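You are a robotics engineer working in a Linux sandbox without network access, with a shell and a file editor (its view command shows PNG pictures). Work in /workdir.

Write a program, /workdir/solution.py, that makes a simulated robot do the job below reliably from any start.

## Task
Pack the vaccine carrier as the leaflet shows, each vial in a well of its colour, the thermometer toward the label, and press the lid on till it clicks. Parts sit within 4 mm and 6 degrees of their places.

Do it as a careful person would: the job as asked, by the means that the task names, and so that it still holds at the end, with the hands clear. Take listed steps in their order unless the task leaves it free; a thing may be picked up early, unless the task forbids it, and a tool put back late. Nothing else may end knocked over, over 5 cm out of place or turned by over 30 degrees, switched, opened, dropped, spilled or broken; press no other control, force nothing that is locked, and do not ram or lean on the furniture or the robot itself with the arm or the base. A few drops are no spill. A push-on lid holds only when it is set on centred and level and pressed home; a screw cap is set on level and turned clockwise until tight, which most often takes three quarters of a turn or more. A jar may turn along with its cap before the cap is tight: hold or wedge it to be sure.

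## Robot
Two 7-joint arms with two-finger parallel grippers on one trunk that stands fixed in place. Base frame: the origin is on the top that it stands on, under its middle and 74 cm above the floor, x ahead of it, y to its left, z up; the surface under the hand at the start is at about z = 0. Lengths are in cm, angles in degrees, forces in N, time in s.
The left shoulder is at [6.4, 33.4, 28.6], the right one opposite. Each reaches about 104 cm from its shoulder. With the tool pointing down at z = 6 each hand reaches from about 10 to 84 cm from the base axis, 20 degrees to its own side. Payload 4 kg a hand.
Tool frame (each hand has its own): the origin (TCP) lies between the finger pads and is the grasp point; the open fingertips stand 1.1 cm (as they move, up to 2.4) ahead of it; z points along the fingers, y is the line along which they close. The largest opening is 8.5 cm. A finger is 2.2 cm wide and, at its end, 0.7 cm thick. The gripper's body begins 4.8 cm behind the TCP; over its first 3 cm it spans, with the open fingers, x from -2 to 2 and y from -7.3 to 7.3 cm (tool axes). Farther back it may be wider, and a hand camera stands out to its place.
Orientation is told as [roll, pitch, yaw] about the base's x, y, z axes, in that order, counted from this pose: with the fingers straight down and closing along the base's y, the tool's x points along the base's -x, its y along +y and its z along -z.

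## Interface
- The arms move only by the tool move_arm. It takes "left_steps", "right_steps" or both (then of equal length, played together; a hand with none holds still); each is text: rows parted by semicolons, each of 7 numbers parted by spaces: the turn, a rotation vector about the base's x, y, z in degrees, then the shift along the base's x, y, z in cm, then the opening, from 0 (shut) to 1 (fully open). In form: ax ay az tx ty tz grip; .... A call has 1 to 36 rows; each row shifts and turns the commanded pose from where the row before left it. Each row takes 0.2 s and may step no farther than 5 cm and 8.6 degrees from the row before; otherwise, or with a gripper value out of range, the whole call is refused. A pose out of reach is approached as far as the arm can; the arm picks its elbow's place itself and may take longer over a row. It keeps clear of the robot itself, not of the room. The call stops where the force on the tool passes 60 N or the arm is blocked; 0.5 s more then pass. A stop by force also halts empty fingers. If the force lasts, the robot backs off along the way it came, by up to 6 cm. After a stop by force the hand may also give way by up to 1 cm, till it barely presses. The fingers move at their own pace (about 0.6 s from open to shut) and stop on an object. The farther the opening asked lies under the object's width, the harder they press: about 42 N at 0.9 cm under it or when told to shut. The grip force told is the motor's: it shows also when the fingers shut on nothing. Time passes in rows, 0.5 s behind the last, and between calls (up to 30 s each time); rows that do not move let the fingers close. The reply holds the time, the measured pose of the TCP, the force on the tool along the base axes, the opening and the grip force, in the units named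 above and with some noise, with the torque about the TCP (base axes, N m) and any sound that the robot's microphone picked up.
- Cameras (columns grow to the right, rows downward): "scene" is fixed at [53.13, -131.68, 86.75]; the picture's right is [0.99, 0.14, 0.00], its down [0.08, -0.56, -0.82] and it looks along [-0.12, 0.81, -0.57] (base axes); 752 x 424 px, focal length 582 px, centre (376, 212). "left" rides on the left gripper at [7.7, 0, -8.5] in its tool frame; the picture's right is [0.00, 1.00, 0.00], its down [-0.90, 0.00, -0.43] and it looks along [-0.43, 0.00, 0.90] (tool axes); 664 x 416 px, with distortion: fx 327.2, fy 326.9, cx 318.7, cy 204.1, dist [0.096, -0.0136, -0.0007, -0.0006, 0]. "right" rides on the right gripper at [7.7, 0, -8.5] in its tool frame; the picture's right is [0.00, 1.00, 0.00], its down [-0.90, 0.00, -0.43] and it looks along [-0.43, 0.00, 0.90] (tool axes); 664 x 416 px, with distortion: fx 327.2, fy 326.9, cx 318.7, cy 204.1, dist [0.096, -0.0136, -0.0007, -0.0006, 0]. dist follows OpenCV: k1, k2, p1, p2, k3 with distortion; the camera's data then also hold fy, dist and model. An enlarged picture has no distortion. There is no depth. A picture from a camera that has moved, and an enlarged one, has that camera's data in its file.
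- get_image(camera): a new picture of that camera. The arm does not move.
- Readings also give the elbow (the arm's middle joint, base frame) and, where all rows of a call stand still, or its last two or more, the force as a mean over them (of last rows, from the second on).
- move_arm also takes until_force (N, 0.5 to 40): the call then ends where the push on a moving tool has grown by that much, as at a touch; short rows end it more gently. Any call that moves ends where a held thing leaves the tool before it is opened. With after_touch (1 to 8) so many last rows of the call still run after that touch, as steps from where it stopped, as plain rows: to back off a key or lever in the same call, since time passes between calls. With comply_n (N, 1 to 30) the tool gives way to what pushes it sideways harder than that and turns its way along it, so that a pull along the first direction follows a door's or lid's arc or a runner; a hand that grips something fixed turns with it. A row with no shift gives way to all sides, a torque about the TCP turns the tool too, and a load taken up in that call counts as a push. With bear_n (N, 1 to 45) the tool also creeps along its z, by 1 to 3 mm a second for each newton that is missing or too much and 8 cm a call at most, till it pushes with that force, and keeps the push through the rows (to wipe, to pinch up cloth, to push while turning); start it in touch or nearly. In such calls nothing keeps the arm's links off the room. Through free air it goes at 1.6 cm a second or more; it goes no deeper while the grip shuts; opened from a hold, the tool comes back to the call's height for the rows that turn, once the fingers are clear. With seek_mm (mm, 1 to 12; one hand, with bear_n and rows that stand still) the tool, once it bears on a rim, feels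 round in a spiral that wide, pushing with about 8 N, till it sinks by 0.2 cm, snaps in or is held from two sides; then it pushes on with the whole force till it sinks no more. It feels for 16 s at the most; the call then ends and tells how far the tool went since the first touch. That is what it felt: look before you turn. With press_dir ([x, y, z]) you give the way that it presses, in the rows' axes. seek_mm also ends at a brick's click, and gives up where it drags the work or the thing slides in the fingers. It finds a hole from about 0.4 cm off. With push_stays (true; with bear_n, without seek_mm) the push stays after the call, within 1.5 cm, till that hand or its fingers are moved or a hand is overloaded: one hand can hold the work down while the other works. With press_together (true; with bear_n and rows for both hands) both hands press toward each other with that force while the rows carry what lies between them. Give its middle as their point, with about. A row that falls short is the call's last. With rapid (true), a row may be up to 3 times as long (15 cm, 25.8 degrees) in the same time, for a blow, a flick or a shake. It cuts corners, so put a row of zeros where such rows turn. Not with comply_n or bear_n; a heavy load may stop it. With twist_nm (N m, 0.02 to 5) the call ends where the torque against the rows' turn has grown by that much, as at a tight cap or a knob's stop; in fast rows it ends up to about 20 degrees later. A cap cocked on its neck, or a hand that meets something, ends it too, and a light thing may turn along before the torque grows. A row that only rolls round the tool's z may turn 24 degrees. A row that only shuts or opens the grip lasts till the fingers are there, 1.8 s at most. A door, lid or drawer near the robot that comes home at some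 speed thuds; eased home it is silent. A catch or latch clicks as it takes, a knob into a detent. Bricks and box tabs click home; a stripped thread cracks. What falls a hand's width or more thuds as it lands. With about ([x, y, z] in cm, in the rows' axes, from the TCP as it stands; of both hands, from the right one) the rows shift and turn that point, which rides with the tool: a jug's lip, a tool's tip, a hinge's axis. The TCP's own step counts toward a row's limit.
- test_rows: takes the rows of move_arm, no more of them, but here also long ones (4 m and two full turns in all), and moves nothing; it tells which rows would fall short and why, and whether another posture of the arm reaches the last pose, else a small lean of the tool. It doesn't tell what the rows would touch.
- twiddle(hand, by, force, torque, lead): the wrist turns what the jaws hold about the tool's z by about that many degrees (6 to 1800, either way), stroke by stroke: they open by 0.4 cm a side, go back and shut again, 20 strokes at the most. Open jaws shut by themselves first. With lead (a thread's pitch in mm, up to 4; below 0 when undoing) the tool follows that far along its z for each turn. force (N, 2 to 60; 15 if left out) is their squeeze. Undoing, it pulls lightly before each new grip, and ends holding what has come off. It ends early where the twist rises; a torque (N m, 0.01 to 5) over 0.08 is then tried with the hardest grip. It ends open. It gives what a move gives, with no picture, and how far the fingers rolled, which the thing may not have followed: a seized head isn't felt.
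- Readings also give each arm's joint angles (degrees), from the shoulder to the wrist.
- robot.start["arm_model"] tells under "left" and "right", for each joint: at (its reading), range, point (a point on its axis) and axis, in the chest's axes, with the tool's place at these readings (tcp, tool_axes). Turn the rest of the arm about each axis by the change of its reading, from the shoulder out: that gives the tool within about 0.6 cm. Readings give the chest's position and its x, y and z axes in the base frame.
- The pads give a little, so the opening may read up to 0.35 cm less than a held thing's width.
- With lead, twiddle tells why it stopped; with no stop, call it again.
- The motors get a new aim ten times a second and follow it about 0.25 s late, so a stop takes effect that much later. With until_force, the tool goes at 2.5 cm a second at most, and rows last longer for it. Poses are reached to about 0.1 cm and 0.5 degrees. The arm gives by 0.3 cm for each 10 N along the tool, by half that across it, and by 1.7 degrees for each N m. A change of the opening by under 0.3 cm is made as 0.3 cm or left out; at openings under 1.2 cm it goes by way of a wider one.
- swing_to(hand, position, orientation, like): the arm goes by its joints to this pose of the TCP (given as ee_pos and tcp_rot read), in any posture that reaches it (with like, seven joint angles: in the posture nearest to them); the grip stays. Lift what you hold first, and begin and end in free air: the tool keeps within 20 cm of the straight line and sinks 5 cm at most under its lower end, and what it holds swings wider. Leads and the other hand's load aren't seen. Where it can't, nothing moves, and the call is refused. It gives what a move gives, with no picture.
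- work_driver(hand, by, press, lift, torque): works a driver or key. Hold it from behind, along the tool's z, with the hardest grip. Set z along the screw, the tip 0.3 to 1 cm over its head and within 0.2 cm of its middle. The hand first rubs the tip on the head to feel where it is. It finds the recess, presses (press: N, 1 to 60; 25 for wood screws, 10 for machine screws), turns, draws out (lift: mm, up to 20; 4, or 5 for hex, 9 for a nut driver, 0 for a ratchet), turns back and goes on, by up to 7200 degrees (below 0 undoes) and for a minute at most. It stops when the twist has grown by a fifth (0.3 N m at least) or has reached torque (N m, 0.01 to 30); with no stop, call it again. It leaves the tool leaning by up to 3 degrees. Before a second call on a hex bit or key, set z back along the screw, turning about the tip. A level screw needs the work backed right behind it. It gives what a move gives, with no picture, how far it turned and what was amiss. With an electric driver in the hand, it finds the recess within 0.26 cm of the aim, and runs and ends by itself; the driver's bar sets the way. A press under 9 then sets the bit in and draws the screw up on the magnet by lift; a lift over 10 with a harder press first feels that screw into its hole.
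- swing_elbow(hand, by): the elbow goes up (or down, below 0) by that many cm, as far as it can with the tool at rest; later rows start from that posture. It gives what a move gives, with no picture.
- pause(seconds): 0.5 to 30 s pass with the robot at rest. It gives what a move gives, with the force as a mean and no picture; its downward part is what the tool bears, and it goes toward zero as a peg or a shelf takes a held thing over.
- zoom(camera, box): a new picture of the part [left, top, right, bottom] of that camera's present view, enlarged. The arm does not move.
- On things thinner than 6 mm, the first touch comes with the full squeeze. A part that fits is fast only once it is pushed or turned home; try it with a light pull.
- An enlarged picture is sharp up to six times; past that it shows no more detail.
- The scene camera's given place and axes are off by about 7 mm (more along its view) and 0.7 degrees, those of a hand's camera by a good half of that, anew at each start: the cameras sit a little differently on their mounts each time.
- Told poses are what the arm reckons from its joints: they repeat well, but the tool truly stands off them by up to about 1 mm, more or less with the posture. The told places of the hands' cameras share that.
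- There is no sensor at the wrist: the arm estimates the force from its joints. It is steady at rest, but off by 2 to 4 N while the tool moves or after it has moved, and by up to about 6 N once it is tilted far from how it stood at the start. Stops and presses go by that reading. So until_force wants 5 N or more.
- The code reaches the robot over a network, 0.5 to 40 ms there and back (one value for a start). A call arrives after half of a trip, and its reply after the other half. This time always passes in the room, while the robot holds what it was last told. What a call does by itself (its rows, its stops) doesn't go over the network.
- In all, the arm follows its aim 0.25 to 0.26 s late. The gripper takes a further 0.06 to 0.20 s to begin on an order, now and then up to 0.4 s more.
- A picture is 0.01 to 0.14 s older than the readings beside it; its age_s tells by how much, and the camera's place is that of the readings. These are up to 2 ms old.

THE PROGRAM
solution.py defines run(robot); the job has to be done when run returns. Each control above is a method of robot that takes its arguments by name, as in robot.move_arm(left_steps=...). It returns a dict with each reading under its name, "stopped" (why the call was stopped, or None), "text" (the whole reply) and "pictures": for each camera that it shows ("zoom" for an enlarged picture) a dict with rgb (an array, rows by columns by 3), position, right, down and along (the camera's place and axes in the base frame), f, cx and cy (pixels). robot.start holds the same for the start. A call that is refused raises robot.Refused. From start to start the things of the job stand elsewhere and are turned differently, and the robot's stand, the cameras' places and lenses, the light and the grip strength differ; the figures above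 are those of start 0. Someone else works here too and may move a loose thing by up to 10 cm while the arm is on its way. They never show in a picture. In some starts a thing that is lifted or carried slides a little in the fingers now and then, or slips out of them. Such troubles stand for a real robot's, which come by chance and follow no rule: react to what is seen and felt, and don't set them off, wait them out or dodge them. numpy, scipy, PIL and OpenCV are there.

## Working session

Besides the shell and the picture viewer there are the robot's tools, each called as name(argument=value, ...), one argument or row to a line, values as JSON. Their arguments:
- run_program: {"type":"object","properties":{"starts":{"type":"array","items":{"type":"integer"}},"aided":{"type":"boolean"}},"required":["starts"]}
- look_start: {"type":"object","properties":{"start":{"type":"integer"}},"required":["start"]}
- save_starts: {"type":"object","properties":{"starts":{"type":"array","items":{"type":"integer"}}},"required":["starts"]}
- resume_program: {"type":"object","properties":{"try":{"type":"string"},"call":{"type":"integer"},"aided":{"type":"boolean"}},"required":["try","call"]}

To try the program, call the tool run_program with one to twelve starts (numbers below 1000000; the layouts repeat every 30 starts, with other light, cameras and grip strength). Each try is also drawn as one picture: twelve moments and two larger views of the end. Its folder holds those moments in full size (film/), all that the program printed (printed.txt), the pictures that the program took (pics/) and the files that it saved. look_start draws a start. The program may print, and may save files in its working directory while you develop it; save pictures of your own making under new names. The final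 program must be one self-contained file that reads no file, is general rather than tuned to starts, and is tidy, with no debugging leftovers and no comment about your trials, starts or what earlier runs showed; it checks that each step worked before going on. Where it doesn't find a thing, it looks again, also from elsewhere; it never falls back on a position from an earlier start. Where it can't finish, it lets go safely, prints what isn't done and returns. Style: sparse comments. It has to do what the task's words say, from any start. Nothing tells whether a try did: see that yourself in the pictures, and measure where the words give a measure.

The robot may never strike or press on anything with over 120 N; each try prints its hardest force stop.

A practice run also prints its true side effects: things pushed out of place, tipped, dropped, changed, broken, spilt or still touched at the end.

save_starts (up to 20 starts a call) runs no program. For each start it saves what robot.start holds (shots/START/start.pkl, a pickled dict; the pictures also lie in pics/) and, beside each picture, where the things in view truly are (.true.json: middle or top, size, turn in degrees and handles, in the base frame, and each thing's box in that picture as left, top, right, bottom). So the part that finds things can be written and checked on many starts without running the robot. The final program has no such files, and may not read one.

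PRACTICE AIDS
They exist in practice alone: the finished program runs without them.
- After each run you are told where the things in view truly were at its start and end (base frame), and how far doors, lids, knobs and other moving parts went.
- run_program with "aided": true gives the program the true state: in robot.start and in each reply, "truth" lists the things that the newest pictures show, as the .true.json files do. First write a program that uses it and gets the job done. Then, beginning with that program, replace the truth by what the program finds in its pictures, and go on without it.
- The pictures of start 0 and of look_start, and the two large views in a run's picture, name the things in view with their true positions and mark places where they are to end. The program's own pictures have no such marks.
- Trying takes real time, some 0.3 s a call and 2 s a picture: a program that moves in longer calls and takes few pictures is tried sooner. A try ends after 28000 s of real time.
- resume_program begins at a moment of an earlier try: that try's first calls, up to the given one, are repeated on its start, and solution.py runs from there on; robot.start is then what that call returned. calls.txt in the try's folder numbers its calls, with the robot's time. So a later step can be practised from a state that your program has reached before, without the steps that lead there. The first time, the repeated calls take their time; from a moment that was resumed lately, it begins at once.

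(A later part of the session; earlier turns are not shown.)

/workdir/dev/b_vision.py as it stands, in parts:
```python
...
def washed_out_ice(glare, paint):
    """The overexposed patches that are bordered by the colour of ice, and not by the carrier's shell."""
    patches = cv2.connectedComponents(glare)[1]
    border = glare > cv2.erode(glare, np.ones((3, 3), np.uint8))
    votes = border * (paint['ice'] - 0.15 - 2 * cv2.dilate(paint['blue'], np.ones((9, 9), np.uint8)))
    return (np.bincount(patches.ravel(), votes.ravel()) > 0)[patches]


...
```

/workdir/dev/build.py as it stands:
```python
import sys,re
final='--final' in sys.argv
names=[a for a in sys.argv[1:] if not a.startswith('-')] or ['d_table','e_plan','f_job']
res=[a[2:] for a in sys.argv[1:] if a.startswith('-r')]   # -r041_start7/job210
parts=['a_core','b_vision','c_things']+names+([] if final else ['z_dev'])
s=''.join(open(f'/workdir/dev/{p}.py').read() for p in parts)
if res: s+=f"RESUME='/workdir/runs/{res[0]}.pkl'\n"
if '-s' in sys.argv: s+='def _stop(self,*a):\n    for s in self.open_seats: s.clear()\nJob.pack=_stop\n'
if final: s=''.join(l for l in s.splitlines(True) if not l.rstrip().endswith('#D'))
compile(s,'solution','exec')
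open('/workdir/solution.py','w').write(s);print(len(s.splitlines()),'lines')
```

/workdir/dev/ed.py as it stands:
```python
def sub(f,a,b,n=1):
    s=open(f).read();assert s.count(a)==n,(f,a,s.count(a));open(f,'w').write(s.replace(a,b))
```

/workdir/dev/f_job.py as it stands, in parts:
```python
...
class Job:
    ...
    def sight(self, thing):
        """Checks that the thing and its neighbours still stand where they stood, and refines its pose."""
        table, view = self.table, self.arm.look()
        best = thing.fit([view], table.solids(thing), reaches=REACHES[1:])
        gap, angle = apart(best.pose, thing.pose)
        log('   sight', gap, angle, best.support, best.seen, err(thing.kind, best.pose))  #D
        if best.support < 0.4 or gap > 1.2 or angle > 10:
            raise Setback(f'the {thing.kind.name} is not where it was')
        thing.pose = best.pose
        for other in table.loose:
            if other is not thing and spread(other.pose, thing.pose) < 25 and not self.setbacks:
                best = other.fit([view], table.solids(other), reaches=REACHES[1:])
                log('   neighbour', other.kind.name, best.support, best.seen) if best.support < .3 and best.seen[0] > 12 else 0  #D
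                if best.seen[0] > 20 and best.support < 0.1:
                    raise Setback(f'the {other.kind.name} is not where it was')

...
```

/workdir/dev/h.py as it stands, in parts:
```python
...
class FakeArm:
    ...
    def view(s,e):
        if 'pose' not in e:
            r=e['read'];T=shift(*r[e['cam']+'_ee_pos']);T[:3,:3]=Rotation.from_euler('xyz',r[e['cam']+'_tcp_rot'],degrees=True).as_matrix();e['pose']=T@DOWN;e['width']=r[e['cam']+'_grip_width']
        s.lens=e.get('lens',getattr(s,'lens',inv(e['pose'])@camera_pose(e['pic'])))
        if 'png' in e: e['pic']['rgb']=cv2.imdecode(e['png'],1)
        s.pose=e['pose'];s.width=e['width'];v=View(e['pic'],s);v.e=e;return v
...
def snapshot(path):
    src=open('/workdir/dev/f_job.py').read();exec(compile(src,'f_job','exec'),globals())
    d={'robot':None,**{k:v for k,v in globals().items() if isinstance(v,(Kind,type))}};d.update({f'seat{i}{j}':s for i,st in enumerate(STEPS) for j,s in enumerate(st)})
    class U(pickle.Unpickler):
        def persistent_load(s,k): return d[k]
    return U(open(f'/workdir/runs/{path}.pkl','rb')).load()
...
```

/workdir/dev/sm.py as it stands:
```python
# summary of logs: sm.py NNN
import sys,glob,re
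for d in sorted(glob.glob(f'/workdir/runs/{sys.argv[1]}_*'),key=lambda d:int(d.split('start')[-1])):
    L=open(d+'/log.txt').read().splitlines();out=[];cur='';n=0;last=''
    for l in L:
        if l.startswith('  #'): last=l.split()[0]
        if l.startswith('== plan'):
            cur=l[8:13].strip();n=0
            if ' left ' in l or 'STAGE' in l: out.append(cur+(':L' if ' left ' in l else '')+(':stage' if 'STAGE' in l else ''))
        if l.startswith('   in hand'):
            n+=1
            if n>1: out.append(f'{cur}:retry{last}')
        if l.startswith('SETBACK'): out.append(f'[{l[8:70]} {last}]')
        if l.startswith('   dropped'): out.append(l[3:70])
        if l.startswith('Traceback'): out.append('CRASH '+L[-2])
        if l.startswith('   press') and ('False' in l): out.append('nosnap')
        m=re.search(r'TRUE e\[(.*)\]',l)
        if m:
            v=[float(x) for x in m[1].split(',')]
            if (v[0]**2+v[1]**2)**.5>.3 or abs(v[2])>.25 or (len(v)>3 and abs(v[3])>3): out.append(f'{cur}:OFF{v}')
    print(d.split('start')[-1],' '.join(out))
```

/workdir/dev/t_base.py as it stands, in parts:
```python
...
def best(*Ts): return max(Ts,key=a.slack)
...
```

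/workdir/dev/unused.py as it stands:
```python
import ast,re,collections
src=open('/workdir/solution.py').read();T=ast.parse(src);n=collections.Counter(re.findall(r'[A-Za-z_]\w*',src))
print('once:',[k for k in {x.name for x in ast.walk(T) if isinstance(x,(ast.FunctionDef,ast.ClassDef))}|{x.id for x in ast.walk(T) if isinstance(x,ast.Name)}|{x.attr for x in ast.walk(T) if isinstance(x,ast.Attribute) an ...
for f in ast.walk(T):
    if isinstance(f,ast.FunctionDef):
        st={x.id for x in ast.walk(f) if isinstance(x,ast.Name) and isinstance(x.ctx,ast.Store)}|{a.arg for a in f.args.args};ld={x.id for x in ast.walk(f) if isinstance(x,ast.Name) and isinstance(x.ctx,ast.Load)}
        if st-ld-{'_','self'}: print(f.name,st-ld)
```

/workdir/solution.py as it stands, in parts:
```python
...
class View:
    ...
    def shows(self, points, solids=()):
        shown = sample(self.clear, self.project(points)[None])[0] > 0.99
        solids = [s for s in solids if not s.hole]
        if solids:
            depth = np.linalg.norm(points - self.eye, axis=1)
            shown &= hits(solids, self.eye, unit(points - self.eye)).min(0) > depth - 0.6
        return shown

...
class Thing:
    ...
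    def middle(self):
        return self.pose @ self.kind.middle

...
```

View /tmp/v.png

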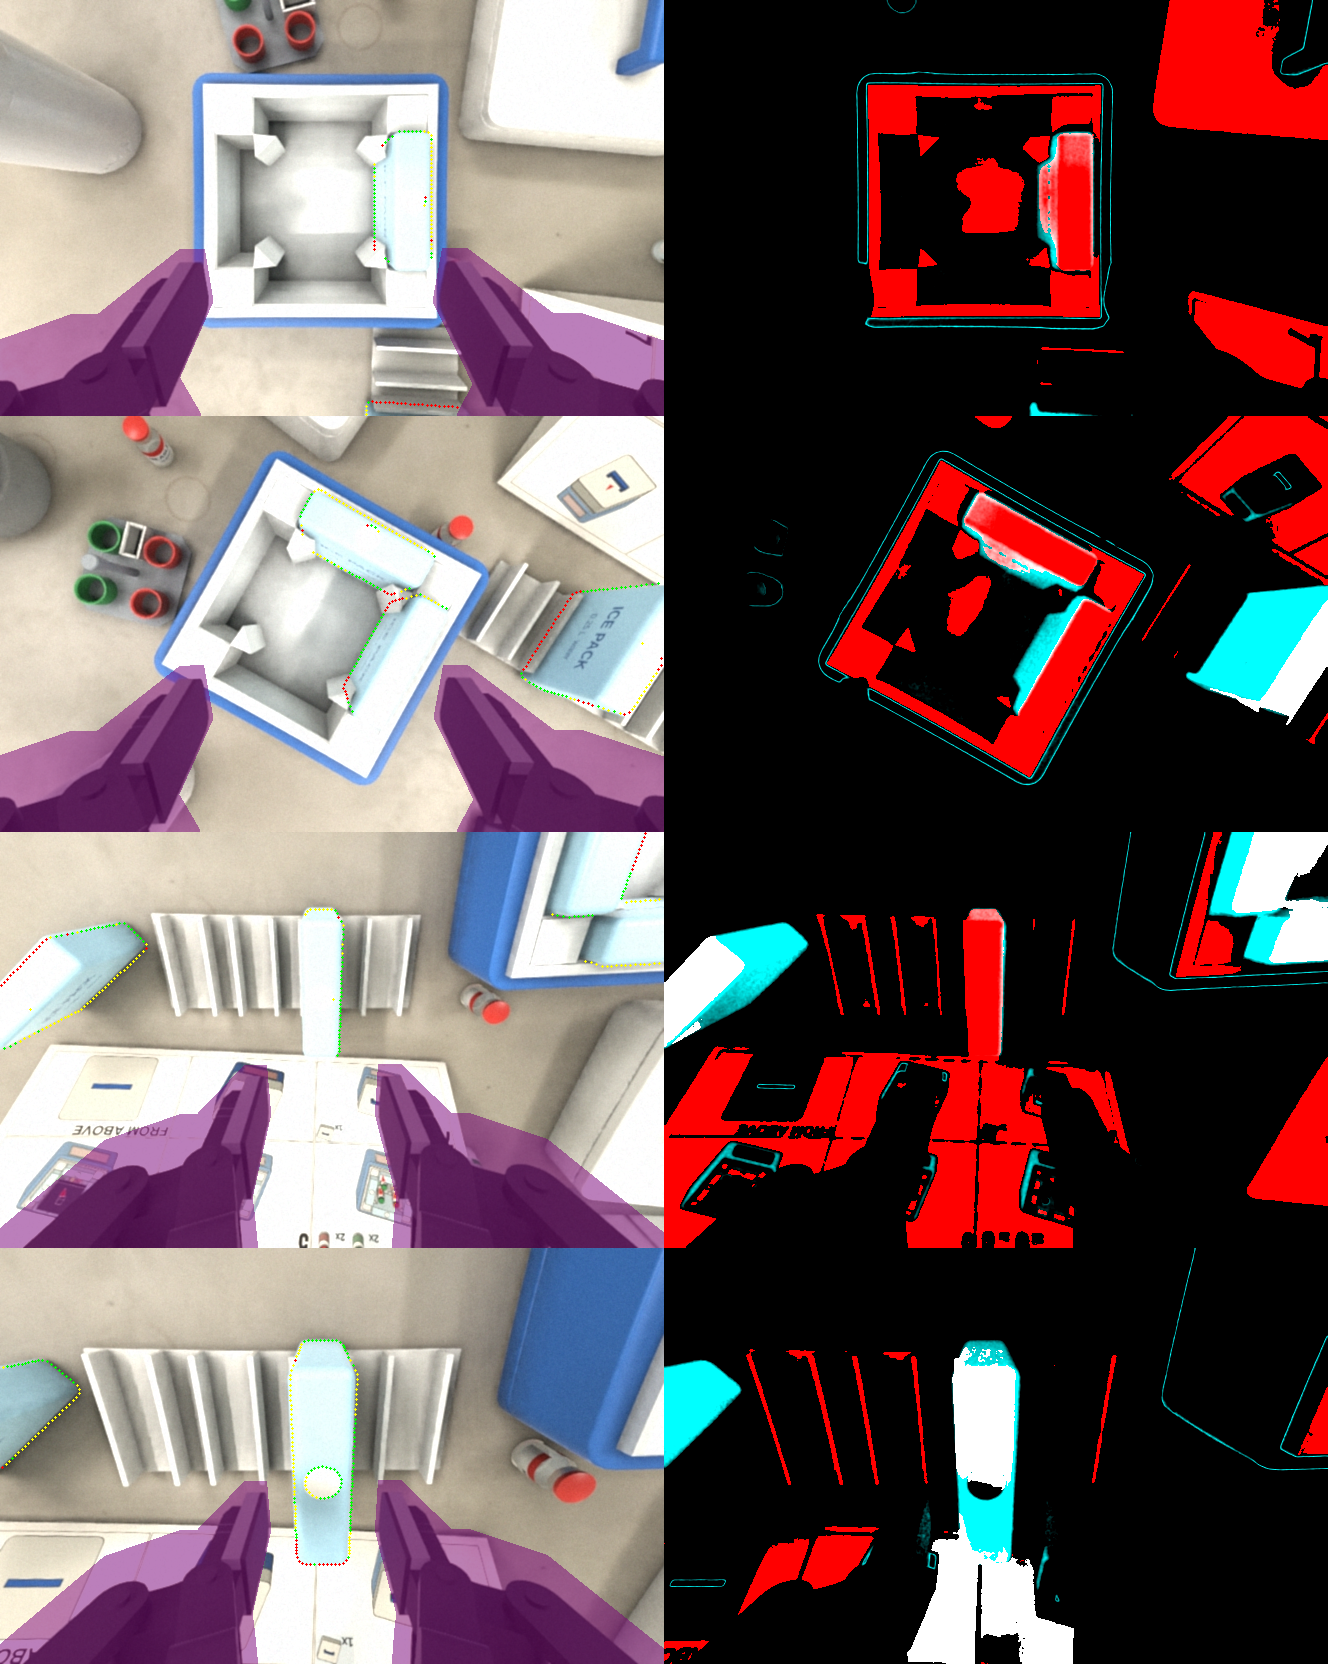

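```bash
cd /workdir/dev; sed -i "s/paint\['ice'\] - 0.15 - 2/paint['ice'] - 0.2 - 2/" b_vision.py; python3 build.py
```

```text
1930 lines
```

run_program(
  starts=[130,88],
  aided=true,
)

```text
start 130: the program ran to its end; ended at 818 s after 434 calls; force stops 0; side effects: none; picture: runs/067_start130/film.png
truly, at the start (base frame, cm): ice pack middle [46.9, -26.2, 5.2], turned 43.0 degrees; ice pack middle [51.0, -30.5, 5.2], turned 43.0 degrees; ice pack middle [55.2, -34.9, 5.2], turned 43.0 degrees; ice pack middle [65.8, -45.6, 4.8], turned -8.0 degrees; vial insert middle [10.4, -11.6, 3.6], turned 150.0 degrees; vaccine vial middle [42.8, -16.9, 2.5], turned 141.0 degrees; vaccine vial middle [16.5, -0.5, 2.5], turned 38.0 degrees; diluent vial middle [16.0, 14.3, 2.5], turned -124.0 degrees; diluent vial middle [56.4, -0.3, 2.5], turned 152.0 degrees; thermometer middle [13.8, 7.4, 3.4], turned 42.0 degrees; foam pad middle [39.9, -52.9, 1.7], turned 58.0 degrees; carrier lid middle [35.2, 8.5, 4.6], turned -51.0 degrees; leaflet middle [70.4, -22.8, 13.3], turned -50.0 degrees; vaccine carrier middle [27.9, -21.6, 4.9], turned -45.0 degrees; ice pack rack middle [53.1, -32.7, 1.3], turned -47.0 degrees
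truly, at the end (base frame, cm): ice pack middle [32.7, -16.7, 6.8], turned 135.0 degrees; ice pack middle [32.8, -26.4, 6.8], turned -135.0 degrees; ice pack middle [23.2, -16.7, 6.8], turned -135.0 degrees; ice pack middle [23.1, -26.5, 6.8], turned 135.0 degrees; vaccine vial middle [27.9, -17.9, 4.9], turned -11.0 degrees; diluent vial middle [31.7, -21.6, 4.9], turned -123.0 degrees; carrier lid middle [27.9, -21.6, 13.3], turned 135.0 degrees; vaccine carrier middle [27.9, -21.6, 4.9], turned -45.0 degrees; ice pack rack middle [53.1, -32.7, 1.3], turned -47.0 degrees
Setback: the ice pack is not where it was.
The carrier is packed and its lid has clicked shut.

start 88: the program ran to its end; ended at 716 s after 405 calls; force stops 0; side effects: none; picture: runs/067_start88/film.png
truly, at the start (base frame, cm): ice pack middle [50.0, -24.6, 5.2], turned 47.0 degrees; ice pack middle [54.5, -28.7, 5.2], turned 47.0 degrees; ice pack middle [58.9, -32.7, 5.2], turned 47.0 degrees; ice pack middle [63.3, -36.8, 5.2], turned 47.0 degrees; vial insert middle [14.3, -7.0, 3.6], turned -74.0 degrees; vaccine vial middle [30.6, 0.6, 2.5], turned -104.0 degrees; vaccine vial middle [53.2, 0.1, 2.5], turned 69.0 degrees; diluent vial middle [47.4, -8.9, 2.5], turned 122.0 degrees; diluent vial middle [39.6, -5.8, 2.5], turned 20.0 degrees; thermometer middle [17.3, 8.5, 3.4], turned 32.0 degrees; foam pad middle [47.9, -43.3, 1.7], turned 70.0 degrees; carrier lid middle [41.7, 12.9, 4.6], turned -40.0 degrees; vaccine carrier middle [31.5, -18.0, 4.9], turned -45.0 degrees; ice pack rack middle [56.7, -30.7, 1.3], turned -43.0 degrees; leaflet middle [73.7, -19.9, 13.3], turned -53.0 degrees
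truly, at the end (base frame, cm): ice pack middle [36.4, -22.8, 6.8], turned -135.0 degrees; ice pack middle [36.3, -13.2, 6.8], turned -45.0 degrees; ice pack middle [26.7, -22.9, 6.8], turned 135.0 degrees; ice pack middle [26.7, -13.1, 6.8], turned 45.0 degrees; vaccine vial middle [27.6, -17.9, 4.9], turned -101.0 degrees; diluent vial middle [31.4, -21.7, 4.9], turned 92.0 degrees; carrier lid middle [31.5, -18.0, 13.3], turned 135.0 degrees; vaccine carrier middle [31.5, -18.0, 4.9], turned -45.0 degrees; ice pack rack middle [56.7, -30.7, 1.3], turned -43.0 degrees
The carrier is packed and its lid has clicked shut.
```

```bash
cd /workdir/dev; python3 sm.py 067 | cut -c1-600; grep -v "views_from\|found [lvftd]" ../runs/067_start130/log.txt | cut -c1-200 | head -120
```

```text
88 ice p:OFF[0.17, -0.3, -0.04, -0.6] ice p:OFF[-0.23, -0.35, -0.03, -0.6] vial:OFF[-0.0, -0.42, 0.0, 0.4] dilue:OFF[0.23, -0.21, 0.0] therm:OFF[0.04, -0.31, 0.0, -0.4] foam:OFF[0.26, -0.38, -0.05, -1.5]
130 [the ice pack is not where it was  #18] dilue:stage
   short 3.11 0.28 [54.03, -4.1, 38.9] [54.14, -4.27, 42.0] [37.0, 52.0, -3.0, 10.0, 3.0, 118.0, 142.0] 0
calibrated right [27.92, -21.65, -0.0] 0.88 [-0.21, 0.29, -0.12] [0.27, -0.17, 0.33]
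label [0.0, 0.0, 0.0, 0.13]
   found ice pack [65.85, -45.78, 4.78] 0.0 0.85 6
   found ice pack [46.96, -26.23, 5.22] 0.0 0.71 9
   found ice pack [55.18, -35.01, 5.23] 0.0 0.68 6
   found ice pack [51.09, -30.62, 5.25] 0.0 0.59 6
stock [('lid', 35.2, 8.5, 4.6, 0), ('ice ', 65.8, -45.8, 4.8, 0), ('ice ', 47.0, -26.2, 5.2, 0), ('ice ', 55.2, -35.0, 5.2, 0), ('ice ', 51.1, -30.6, 5.3, 0), ('vial', 10.4, -11.6, 3.6, 0), ('foam', 3
-- snapshot 35
== plan ice pack [46.96, -26.23, 0.46] right 5.13 0 lean 0 0.0 tilt 0.0 
  #13 sight cpu 35.22 call 40 [1.0, 19.0, -11.0]
   sight 0.03 0.07 0.89 [92.0] e[0.03,-0.05,0.02,0.3]
  #14 sight cpu 35.38 call 42 [1.0, 26.0, -12.0]
   sight 0.05 0.01 1.0 [147.0] e[-0.0,-0.08,0.02,0.3]
   grip 2.8 44.2
  #15 gripped_pose cpu 35.6 call 51 [1.0, 30.0, -11.0]
   gripped [-0.0, 0.01, -0.0] 0.95 [151.0] e[0.0,-0.09,0.02,0.2]
  #16 align cpu 35.72 call 55 [0.0, 8.0, -34.0]
   in hand [-0.03, -0.0, 0.07] [-0.05, -0.28, 0.07] 0.85 [61.0] w 2.8 e[0.04,-0.08,0.16,-0.2]
   carrier [-0.01, 0.03] 0.06 0.87 [98.0]
   lower 6 0.16 [-0.02, 0.02] [-0.3, 0.1, -0.5] w 2.8
   carrier [0.06, -0.04] -0.09 0.98 [140.0]
   audit ice pack [-0.07, -0.04, -0.0] [0.0, 0.0, -0.12] 0.86 [61.0] TRUE e[0.09,-0.16,-0.04,-0.1]
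-- snapshot 65
== plan ice pack [55.18, -35.01, 0.47] right 4.92 0 lean 0 0.0 tilt 0.0 
  #18 sight cpu 36.65 call 70 [10.0, 29.0, 21.0]
   sight 0.0 0.0 0.0 [0.0] e[-0.02,-0.11,0.03,0.3]
SETBACK the ice pack is not where it was 
  #19 work cpu 36.72 call 71 [10.0, 29.0, 21.0]
   carrier [-0.04, -0.0] 0.09 0.89 [139.0, 110.0, 11.0, 9.0, 59.0, 42.0, 88.0]
   carrier [0.05, -0.04] -0.07 0.95 [208.0]
   found ice pack [55.14, -35.05, 5.24] 0.0 0.67 4
   found ice pack [51.18, -30.71, 6.72] 1.37 0.63 3
   way 1 3.86 [3.9]
   way 1 3.84 [3.6]
   found ice pack [65.69, -45.68, 4.99] 0.0 0.86 6
   found ice pack [55.1, -34.99, 5.34] 0.0 0.67 7
   found ice pack [51.0, -30.65, 5.36] 0.0 0.6 6
stock [('lid', 35.2, 8.4, 4.6, 0), ('ice ', 65.7, -45.7, 5.0, 0), ('ice ', 55.1, -35.0, 5.3, 0), ('ice ', 51.0, -30.7, 5.4, 0), ('vial', 10.4, -11.7, 3.6, 0), ('foam', 39.8, -53.0, 1.6, 0), ('ther', 1
-- snapshot 95
== plan ice pack [51.0, -30.65, 0.59] right 4.9 0 lean 0 0.0 tilt 0.0 
  #32 sight cpu 84.45 call 99 [47.0, 40.0, 78.0]
   sight 0.02 0.29 0.94 [90.0] e[-0.02,-0.14,0.16,-0.2]
  #33 sight cpu 84.54 call 101 [45.0, 46.0, 72.0]
   sight 0.08 0.37 0.94 [157.0] e[0.01,-0.06,0.16,0.2]
   grip 2.8 44.7
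  #34 gripped_pose cpu 84.65 call 106 [43.0, 49.0, 69.0]
   gripped [0.01, 0.05, 0.0] 0.79 [152.0] e[-0.03,-0.03,0.16,0.6]
  #35 align cpu 84.8 call 112 [57.0, 0.0, 45.0]
   in hand [0.03, -0.01, -0.04] [-0.09, 0.13, -0.28] 0.92 [151.0] w 2.8 e[-0.03,-0.1,0.1,-0.3]
   carrier [-0.0, 0.06] 0.04 0.93 [212.0]
   lower 6 0.19 [-0.02, -0.01] [0.7, 4.4, -2.8] w 2.8
   carrier [-0.01, -0.0] 0.01 0.94 [215.0]
   audit ice pack [-0.05, 0.02, -0.0] [-0.0, -0.0, -0.15] 0.7 [32.0] TRUE e[-0.01,-0.12,-0.04,-0.0]
-- snapshot 122
== plan ice pack [55.1, -34.99, 0.57] right 5.03 0 lean -12 0.0 tilt 0.0 
  #37 sight cpu 85.64 call 127 [4.0, 23.0, 18.0]
   sight 0.03 0.05 1.0 [45.0] e[-0.1,-0.12,0.14,0.3]
  #38 sight cpu 85.8 call 129 [2.0, 30.0, 16.0]
   sight 0.04 0.1 0.85 [165.0] e[-0.12,-0.08,0.14,0.2]
   grip 2.8 44.7
  #39 gripped_pose cpu 86.0 call 137 [1.0, 33.0, 14.0]
   gripped [-0.02, -0.02, 0.0] 0.81 [139.0] e[-0.09,-0.08,0.14,-0.2]
  #40 align cpu 86.16 call 141 [23.0, 6.0, -22.0]
   in hand [0.05, 0.04, -0.09] [0.14, 0.28, 0.29] 0.82 [114.0] w 2.8 e[0.05,-0.05,0.1,0.2]
   carrier [0.05, 0.01] 0.02 0.73 [126.0]
   lower 6 0.18 [0.02, 0.01] [-0.9, 3.0, -2.5] w 2.8
   carrier [-0.09, -0.09] 0.0 0.88 [207.0]
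   audit ice pack [0.02, -0.05, -0.0] [0.0, -0.0, 0.07] 0.8 [36.0] TRUE e[-0.18,-0.06,-0.04,-0.0]
-- snapshot 151
== plan ice pack [65.69, -45.68, 0.22] right 4.34 0 lean 12 0.0 tilt 0.0 
  #42 sight cpu 86.85 call 156 [-13.0, 35.0, 0.0]
   sight 0.09 0.06 1.0 [38.0] e[-0.07,-0.16,0.19,0.6]
  #43 sight cpu 86.94 call 158 [-12.0, 40.0, 1.0]
   sight 0.08 0.17 0.98 [144.0] e[-0.1,-0.09,0.19,0.4]
   grip 2.8 44.8
  #44 gripped_pose cpu 87.06 call 167 [-13.0, 43.0, 0.0]
   gripped [0.07, -0.03, 0.02] 0.72 [152.0] e[-0.03,-0.07,0.19,0.1]
  #45 align cpu 87.22 call 171 [-29.0, -6.0, -29.0]
   in hand [0.08, 0.0, -0.17] [0.03, 0.14, 0.12] 0.97 [143.0] w 2.8 e[0.04,-0.04,0.2,0.1]
   carrier [-0.02, 0.09] 0.04 0.8 [193.0]
   lower 6 0.11 [0.01, -0.03] [-2.2, 1.0, -2.0] w 2.8
   carrier [0.05, -0.01] -0.01 0.85 [261.0]
   audit ice pack [0.04, 0.02, -0.0] [-0.0, -0.0, 0.18] 0.65 [26.0] TRUE e[0.1,-0.11,-0.04,0.0]
-- snapshot 181
== plan vial insert [10.39, -11.69, 0.0] right 4.76 0 lean 12 0.0 tilt 0.0 
  #47 sight cpu 89.06 call 186 [48.0, 0.0, -42.0]
   sight 0.07 0.04 0.79 [121.0] e[0.01,-0.02,0.0,-0.4]
  #48 sight cpu 89.23 call 188 [59.0, 19.0, -37.0]
   sight 0.07 0.15 0.79 [151.0] e[-0.01,0.05,0.0,-0.5]
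   grip 1.37 44.7
  #49 gripped_pose cpu 89.39 call 194 [76.0, 22.0, -19.0]
   gripped [0.01, -0.04, 0.0] 0.79 [155.0] e[-0.07,0.07,0.0,-0.5]
  #50 align cpu 89.56 call 201 [31.0, 1.0, 20.0]
   in hand [-0.01, 0.01, 0.08] [0.03, 0.02, -0.05] 0.83 [154.0] w 1.37 e[0.01,-0.1,0.07,0.0]
   carrier [0.01, -0.01] -0.1 0.97 [319.0]
   lower 6 0.1 [-0.01, -0.02] [-0.6, 1.4, 2.2] w 1.37
   carrier [0.0, -0.01] 0.1 0.82 [337.0]
   audit vial insert [-0.04, -0.04, 0.0] [-0.0, 0.0, 0.2] 0.97 [116.0] TRUE e[0.03,-0.09,-0.0,0.0]
-- snapshot 211
== plan vaccine vial [16.48, -0.52, 0.0] right 3.7 0 lean -19 0.0 tilt 0.0 
  #52 sight cpu 95.09 call 216 [38.0, 18.0, -24.0]
   sight 0.09 0.0 0.88 [33.0] e[0.03,-0.09,-0.0]
  #53 sight cpu 95.27 call 218 [40.0, 33.0, -23.0]
   sight 0.11 0.0 0.96 [53.0] e[-0.07,-0.04,0.0]
   grip 2.13 44.9
  #54 gripped_pose cpu 95.48 call 225 [42.0, 38.0, -21.0]
   gripped [-0.04, 0.03, 0.01] 0.98 [43.0] e[-0.12,-0.07,0.0]
  #55 align cpu 95.59 call 232 [11.0, 12.0, -11.0]
   in hand [-0.0, -0.01, 0.0] [-0.01, 0.45, -0.0] 1.0 [43.0] w 2.13 e[-0.08,-0.09,0.04]
   carrier [-0.04, 0.05] 0.01 0.54 [213.0]
   wells [0.01, -0.07] -0.2 0.78 [152.0]
   lower 6 0.74 [-0.01, -0.02] [-2.6, 1.6, 1.9] w 2.13
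   carrier [-0.02, -0.02] 0.09 0.79 [474.0]
   audit vaccine vial [1.0] TRUE e[-0.21,-0.19,-0.0]
-- snapshot 241
== plan diluent vial [16.04, 14.26, 0.0] right 3.66 0 lean 19 0.0 tilt 0.0 
  #57 sight cpu 99.83 call 246 [40.0, 41.0, -49.0]
   sight 0.09 0.0 0.88 [16.0] e[0.1,-0.1,0.0]
  #58 sight cpu 100.0 call 248 [42.0, 51.0, -44.0]
```

```bash
cd /workdir/dev; cat > /tmp/e.py <<'E'
from ed import sub
sub('f_job.py','''        if best.support < 0.4 or gap > 1.2 or angle > 10:
''','''        if thing.kind is ice_pack and best.seen.sum() < 12 and view.shows(thing.middle[None, :3, 3])[0]:
            # Glare fills the outline, so the pack is there, but its edges cannot be measured.
            return
        if best.support < 0.4 or gap > 1.2 or angle > 10:
''')
E
PYTHONPATH=. python3 /tmp/e.py; python3 build.py --final; awk 'length>120' ../solution.py; python3 unused.py; grep -n "log(\|#D\|pickle\|open(" ../solution.py; cat e_plan.py | grep -v '#D$'
```

```text
1842 lines
once: ['__post_init__', 'run']
391:    tone = np.log(rgb / table + 0.03)
419:        off = np.abs(np.log((pixels + 1) / colour)).max(1)
518:        off = np.abs(np.log((sample(self.rgb, pixels) + 5) / (tone[:, None] + 5))).max(2)


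# ---------------------------------------------------------------- planning

CRUISE = 24.0
FINGER_ROOM = 1.6
SNUG = -0.25                # the hand's model is a little larger than the hand


@dataclass(eq=False)
class Plan:
    merit: float
    arm: Arm
    thing: Thing
    grip: Grip
    grasp: np.ndarray
    opening: float
    seat: Seat = None
    in_seat: np.ndarray = None


def backed(T, distance):
    """The pose moved as nearly upward as the plane between the fingers allows."""
    return shift(*distance * unit([0, 0, 1] - T[2, 1] * T[:3, 1])) @ T


def entry(T):
    """Where the hand begins its way down to this pose: straight above it, unless it leans far."""
    return at_height(T @ shift(z=-15 * (tilt_of(T @ DOWN) > 28)), CRUISE)


def ease(table, arms, T, opening, obstacles, least):
    """For each arm that can come down to this pose, how comfortably it does so."""
    hand = carry(T, hand_points(opening))
    slack = {arm: min(arm.slack(T), arm.slack(entry(T))) for arm in arms}
    if max(slack.values()) < 2 or hand[:, 2].min() < 0.1:
        return {}
    room = 2.5
    for pose in (T, backed(T, 3), backed(T, 6), *straight(backed(T, 6), entry(T), 9)):
        room = clearance(carry(pose, hand_points(opening)), obstacles, room)
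        if room < least:
            return {}
    merit = -2.0 / (room - least + 0.3) + 0.3 * clearance(hand, table.leaflet, 5.0) - 0.25 * table.overreach(hand)
    return {arm: merit + 0.08 * min(s, 18) for arm, s in slack.items() if s >= 2}


def pickings(table, arms, thing, T, span):
    """Arm, opening and merit for taking the thing at this pose; the fingers open less in a tight spot."""
    obstacles = table.solids(thing) + (table.racks + table.wall) * (not thing.upright)
    for room, least, cost in ((FINGER_ROOM, 0.0, 0), (0.8, SNUG, 6)):
        eases = ease(table, arms, T, span + room, obstacles, least)
        if eases:
            return [(arm, span + room, merit - cost - 3.0 * arm.failures_at(T) + 3.0 * (arm.side == 'right'))
                    for arm, merit in eases.items()]
    return []


def plans(table, arms, things, seats):
    """The ways to bring one of the things to one of the seats, best first. A plan without a seat
    only stands a thing up or takes it out of a tight spot, so that it can be gripped anew."""
    ways = []
    for kind in dict.fromkeys(thing.kind for thing in things):
        for rank, grip in enumerate(kind.grips):
            grasps, puts = {facing: kind.grasp(grip, facing) for facing in range(0, 360, kind.facing)}, []
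            fitting = [seat for seat in seats if seat.kind is kind and not grip.width]
            for seat, (facing, G) in itertools.product(fitting, grasps.items()):
                put = shift(z=grip.short) @ table.place_of(seat) @ G
                puts += [(seat, facing, arm, 0.5 * (merit - grip.short) - kind.choosy * rank)
                         for arm, merit in ease(table, arms, put, kind.width, table.solids(*things), SNUG).items()]
            for thing, (facing, G) in itertools.product([t for t in things if t.kind is kind], grasps.items()):
                if abs((thing.pose @ G)[2, 1]) > (0.8 if kind is ice_pack else 0.35 if kind.period > 15 else 0.14):
                    continue
                for arm, opening, merit in pickings(table, arms, thing, thing.pose @ G, kind.span(grip)):
                    ways += [Plan(merit + more, arm, thing, grip, G, opening, seat, turn(z=final - facing))
                             for seat, final, by, more in puts if by is arm and (final - facing) % kind.period == 0]
                    if not thing.regripped:
                        ways.append(Plan(merit - 5.0 - 0.1 * rank - 12 * grip.makeshift, arm, thing, grip, G, opening))
    return sorted(ways, key=lambda plan: -plan.merit)


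def resting_places(table, arm, thing, in_hand, shunned=()):
    """Poses on the table, away from the shunned things and the roomiest first, at which the held thing can be
    set down: upright if the grip allows it, else lying so that the next grip will."""
    solids = table.solids() + table.racks + table.wall

    def toward_mast(point):
        return 0.1 * max(0, arm.sign * heading(point - arm.shoulder) - 65)

    def roominess(pose):
        skin = carry(pose, thing.kind.skin)
        room = clearance(skin, solids, 10.0)
        away = sum(min(spread(pose, other.middle), 35) for other in shunned)
        return 0.4 * room + 0.3 * away - 0.3 * table.overreach(skin) - toward_mast(pose[:3, 3]) if room > 1 else -np.inf

    def comfort(pose):
        T = pose @ inv(in_hand)
        merit = ease(table, [arm], T, round(arm.width + 1, 1), solids, 0.0).get(arm, -np.inf)
        return merit + roominess(pose) - toward_mast(carry(entry(T), [0, 0, -WRIST])) - 6 * arm.failures_at(T)

    def promising(laid):
        return laid.upright or any(not plan.grip.makeshift for plan in plans(table, [arm], [laid], []))

    grid = (table.holder(carrier).pose @ shift(x, y) for x, y in itertools.product(range(-48, 49, 3), repeat=2))
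    spots = [T for T in grid if not table.overreach(T[None, :3, 3], 0.0) and clearance(T[None, :3, 3], solids) > 2]
    spots = sorted(spots, key=lambda spot: -roominess(spot))[:40 if thing.upright else 160:2]
    places = [spot @ turn(z=a) for spot in spots for a in range(0, 360, 30)]
    rest = inv(level(thing.middle)) @ thing.pose
    rest = shift(z=-carry(rest, thing.kind.skin)[:, 2].min()) @ rest
    for poses in [places + [thing.pose]] if thing.upright else [places, [place @ rest for place in places]]:
        for merit, pose in sorted(zip(map(comfort, poses), poses), key=lambda pair: -pair[0]):
            if merit > -np.inf and promising(Thing(thing.kind, pose)):
                yield pose


def way(table, arm, A, B, points):
    """The path from A to B that best keeps the points, given in the tool's frame, clear; None if none does."""
    obstacles = table.solids()

    def strain(path):
        room = min(clearance(carry(T, points), obstacles, 2.5) for T in path)
        return (np.inf if room < least else 2.5 - room + 0.4 * max(0, 2 - min(arm.slack(T) for T in path))
                + 0.3 * max(table.overreach(carry(T, points)) for T in path))

    def options():
        direct = arm.route(A, B)
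        yield direct
        yield from (arm.route(A, B, turning) for turning in ((0.5, 1), (0, 0.5)))
        middle, aside = direct[len(direct) // 2], unit(np.cross(B[:3, 3] - A[:3, 3], [0, 0, 1]))
        for up, out in ((0, 12), (0, -12), (14, 0), (14, 12), (14, -12)):
            via = shift(*(out * aside + [0, 0, up])) @ middle
            yield arm.route(A, via) + arm.route(via, B)
        for hub in (carry(thing.pose, [0, 0, 30]) for thing in table.packed[:1]):
            first, second = (shift(*(hub - T[:3, 3])) @ T for T in (A, B))
            yield arm.route(A, first) + arm.route(first, second) + arm.route(second, B)

    least = min(0.5, *(clearance(carry(T, points), obstacles) - 0.3 for T in (A, B)))
    unavoidable, tried = strain([A, B]), []
    for path in options():
        tried.append((strain(path) + 0.1 * len(tried), path))
        if tried[-1][0] < unavoidable + 0.1 * len(tried) + 0.1:
            break
    cost, path = min(tried, key=lambda option: option[0])
    return path if cost < unavoidable + 4 else None


def vantage(table, arm, point, distance, bearing, lean, leeway):
    """A pose from which the hand's camera looks at the point, from near this bearing, or None."""
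    for offset in sorted(range(-leeway, leeway + 1, 15), key=abs):
        T = shift(*point) @ tool(bearing + 180 + offset, lean) @ shift(*-carry(arm.lens, [0, 0, distance]))
        hand = carry(T, hand_points(FULL_OPENING))
        off_the_wall = clearance(hand, table.wall) > 0 or not table.overreach(hand)
        if arm.slack(T) > 4 and clearance(hand, table.solids()) > 3 and off_the_wall:
            return T
    return None


# ---------------------------------------------------------------- a toppled ice pack
# It is too wide for the fingers, so it is dragged to a free place and tipped up onto its foot.

FOOTPRINT = block(9.5, 10.5, 0.5, 2.3, corner=0.5).skin()


def lying(thing):
    """The level frame on the table under the pack, with x pointing from its cap to its foot."""
    return shift(*thing.middle[:2, 3]) @ turn(z=heading(-thing.pose[:3, 2]))


@lru_cache
def raising(facing):
    """The poses, in that frame, that come up to the pack, tip it up and leave it. One open finger
    hooks the cap end while the other presses the foot end down, and the pack rolls on its round edge."""
    def hand(angle, lag, depth, lead):
        radius, span = 0.53, FULL_OPENING * turn(y=lag)[:3, 0]
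        hook = [radius - 1.0 - span[0], 0, 2.8 + span[2] - radius]
        axis = shift(5.0 - radius + radius * np.radians(angle) + lead, 0, radius - depth) @ turn(y=angle)
        return (shift(*carry(axis, hook)) @ turn(y=min(angle - lag, 58)) @ shift(FULL_OPENING / 2)
                @ tool(facing) @ shift(z=-tip_depth(FULL_OPENING)))

    rows, *columns = np.transpose([
        (0, 0, 3, 0, 0), (2, 0, 3, 0.9, 0.27), (5, 0, 12.2, 0.9, 0.27), (7, 7, 12.2, 0.9, 0.77),
        (15, 40, 12.2, 0.9, 0.77), (21, 62, 12.2, 0.35, 0.4), (29, 94, 12.2, 0.3, 0.4)])
    tipping = [hand(*(np.interp(row, rows, column) for column in columns)) for row in range(30)]
    leaving = [shift(x, 0, z) @ tipping[-1] for x, z in ((0, 0.7), (0.4, 1.6), (1.5, 3), (2.5, 6), (3, 10), (3, 14))]
    return [hand(0, 3, -0.2, lead) for lead in (-1.0, -0.7, -0.35, 0)], tipping, leaving


def raiser(arms, place, obstacles, margin):
    """The arm and the facing with which a pack that lies here can be tipped up, or None."""
    for arm, facing in itertools.product(arms, (90, -90)):
        coming, tipping, leaving = raising(facing)
        poses = [place @ T for T in (leaving[-1], *tipping[::-4], coming[0], shift(z=8) @ coming[0], entry(coming[0]))]
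        if (all(arm.slack(T) > 3 + 4 * margin for T in poses)
                and clearance(carry(place @ shift(4), FOOTPRINT), obstacles, 3) > 0.2 + margin
                and all(clearance(carry(T, hand_points(FULL_OPENING)), obstacles, 3) > 0.2 + margin for T in poses)):
            return arm, facing
    return None


def drags(table, here, obstacles):
    """Yields, easiest first, the places to which a pack that lies here can be dragged: each with
    the room around it, and a function that returns the way there."""
    cell, ticks = 0.5, np.arange(-96, 97)
    floor = carry(here, np.stack([*np.meshgrid(cell * ticks, cell * ticks, indexing='ij'), np.ones((193, 193))], -1))
    free = np.min([b.distance(floor) for b in obstacles if not b.hole], axis=0) > 0
    field = cell * (distance_transform_edt(free) - distance_transform_edt(~free) + 0.5 - free)
    outside = (floor[..., :2] @ table.fence[:, :2].T + table.fence[:, 2]).max(-1) > 5
    rims = [np.round(carry(turn(z=15 * k), FOOTPRINT)[:, :2] / cell).astype(int).T + 96 for k in range(24)]
    moves = [(3 * i, 3 * j, 0) for i in (-1, 0, 1) for j in (-1, 0, 1) if i or j] + [(0, 0, 1), (0, 0, -1)]

    @lru_cache(None)
    def room(i, j, k):
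        if max(abs(i), abs(j)) > 78 or outside[i + 96, j + 96]:
            return -np.inf
        return field[rims[k][0] + i, rims[k][1] + j].min()

    def place(i, j, k):
        return here @ shift(cell * i, cell * j) @ turn(z=15 * k)

    def trace(node):
        return [] if node is None else trace(came_from[node]) + [place(*node)]

    queue, came_from = [(0.0, (0, 0, 0), None)], {}
    while queue:
        cost, node, before = heapq.heappop(queue)
        if node not in came_from:
            came_from[node] = before
            yield place(*node), room(*node), partial(trace, node)
            for i, j, k in moves:
                after = node[0] + i, node[1] + j, (node[2] + k) % 24
                if after not in came_from and room(*after) >= min(0, room(*node)):
                    effort = (np.hypot(i, j) + 2 * abs(k)) * (1 + 4 * np.exp(-room(*after)))
                    heapq.heappush(queue, (cost + effort, after, node))


def dragger(arms, places, height, obstacles):
    """The arm, its pose relative to the pack, and the first stretch of these places that it can drag it through.
    The open fingertips press on the pack's diagonal, far enough apart to turn it."""
    def free(arm, G, place):
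        return all(arm.slack(T) > 3 and clearance(carry(T, hand_points(FULL_OPENING)), obstacles, 1) > 0.3
                   for T in (place @ G, shift(z=8) @ place @ G, entry(place @ G)))

    strokes = []
    for lean, arm, facing in itertools.product((0, 15, -15, 28, -28), arms, range(45, 360, 90)):
        tips = shift(z=height + 1.1 * abs(np.sin(np.radians(lean)))) @ tool(facing, lean)
        G = tips @ shift(z=-tip_depth(FULL_OPENING))
        stretch = list(itertools.takewhile(partial(free, arm, G), places))
        strokes.append((arm, G, stretch))
        if len(stretch) == len(places):
            break
    return max(strokes, key=lambda stroke: len(stroke[2]))


def drag_for(table, arms, thing, obstacles, flat):
    """A stroke toward where the pack can be tipped up, or, if it rests on something, into the open."""
    here = lying(thing)
    height = thing.middle[2, 3] + 1.4 / max(abs(thing.pose[2, 1]), 0.5)
    beneath = [] if flat else [b for b in obstacles if b.distance(carry(here, FOOTPRINT)).min() < 0]

    def serves(place, margin):
        return raiser(arms, place, obstacles, margin) if flat else clearance(carry(place, FOOTPRINT), beneath) > margin

    for margin in (1.2, 0.3):
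        goals = (trace for place, room, trace in drags(table, here, [b for b in obstacles if b not in beneath])
                 if room > margin and serves(place, margin))
        for trace in itertools.islice(goals, 0, 200, 20):
            arm, hold, places = dragger(arms, trace(), height, obstacles)
            if len(places) > 1:
                return arm, hold, places
    return None
```

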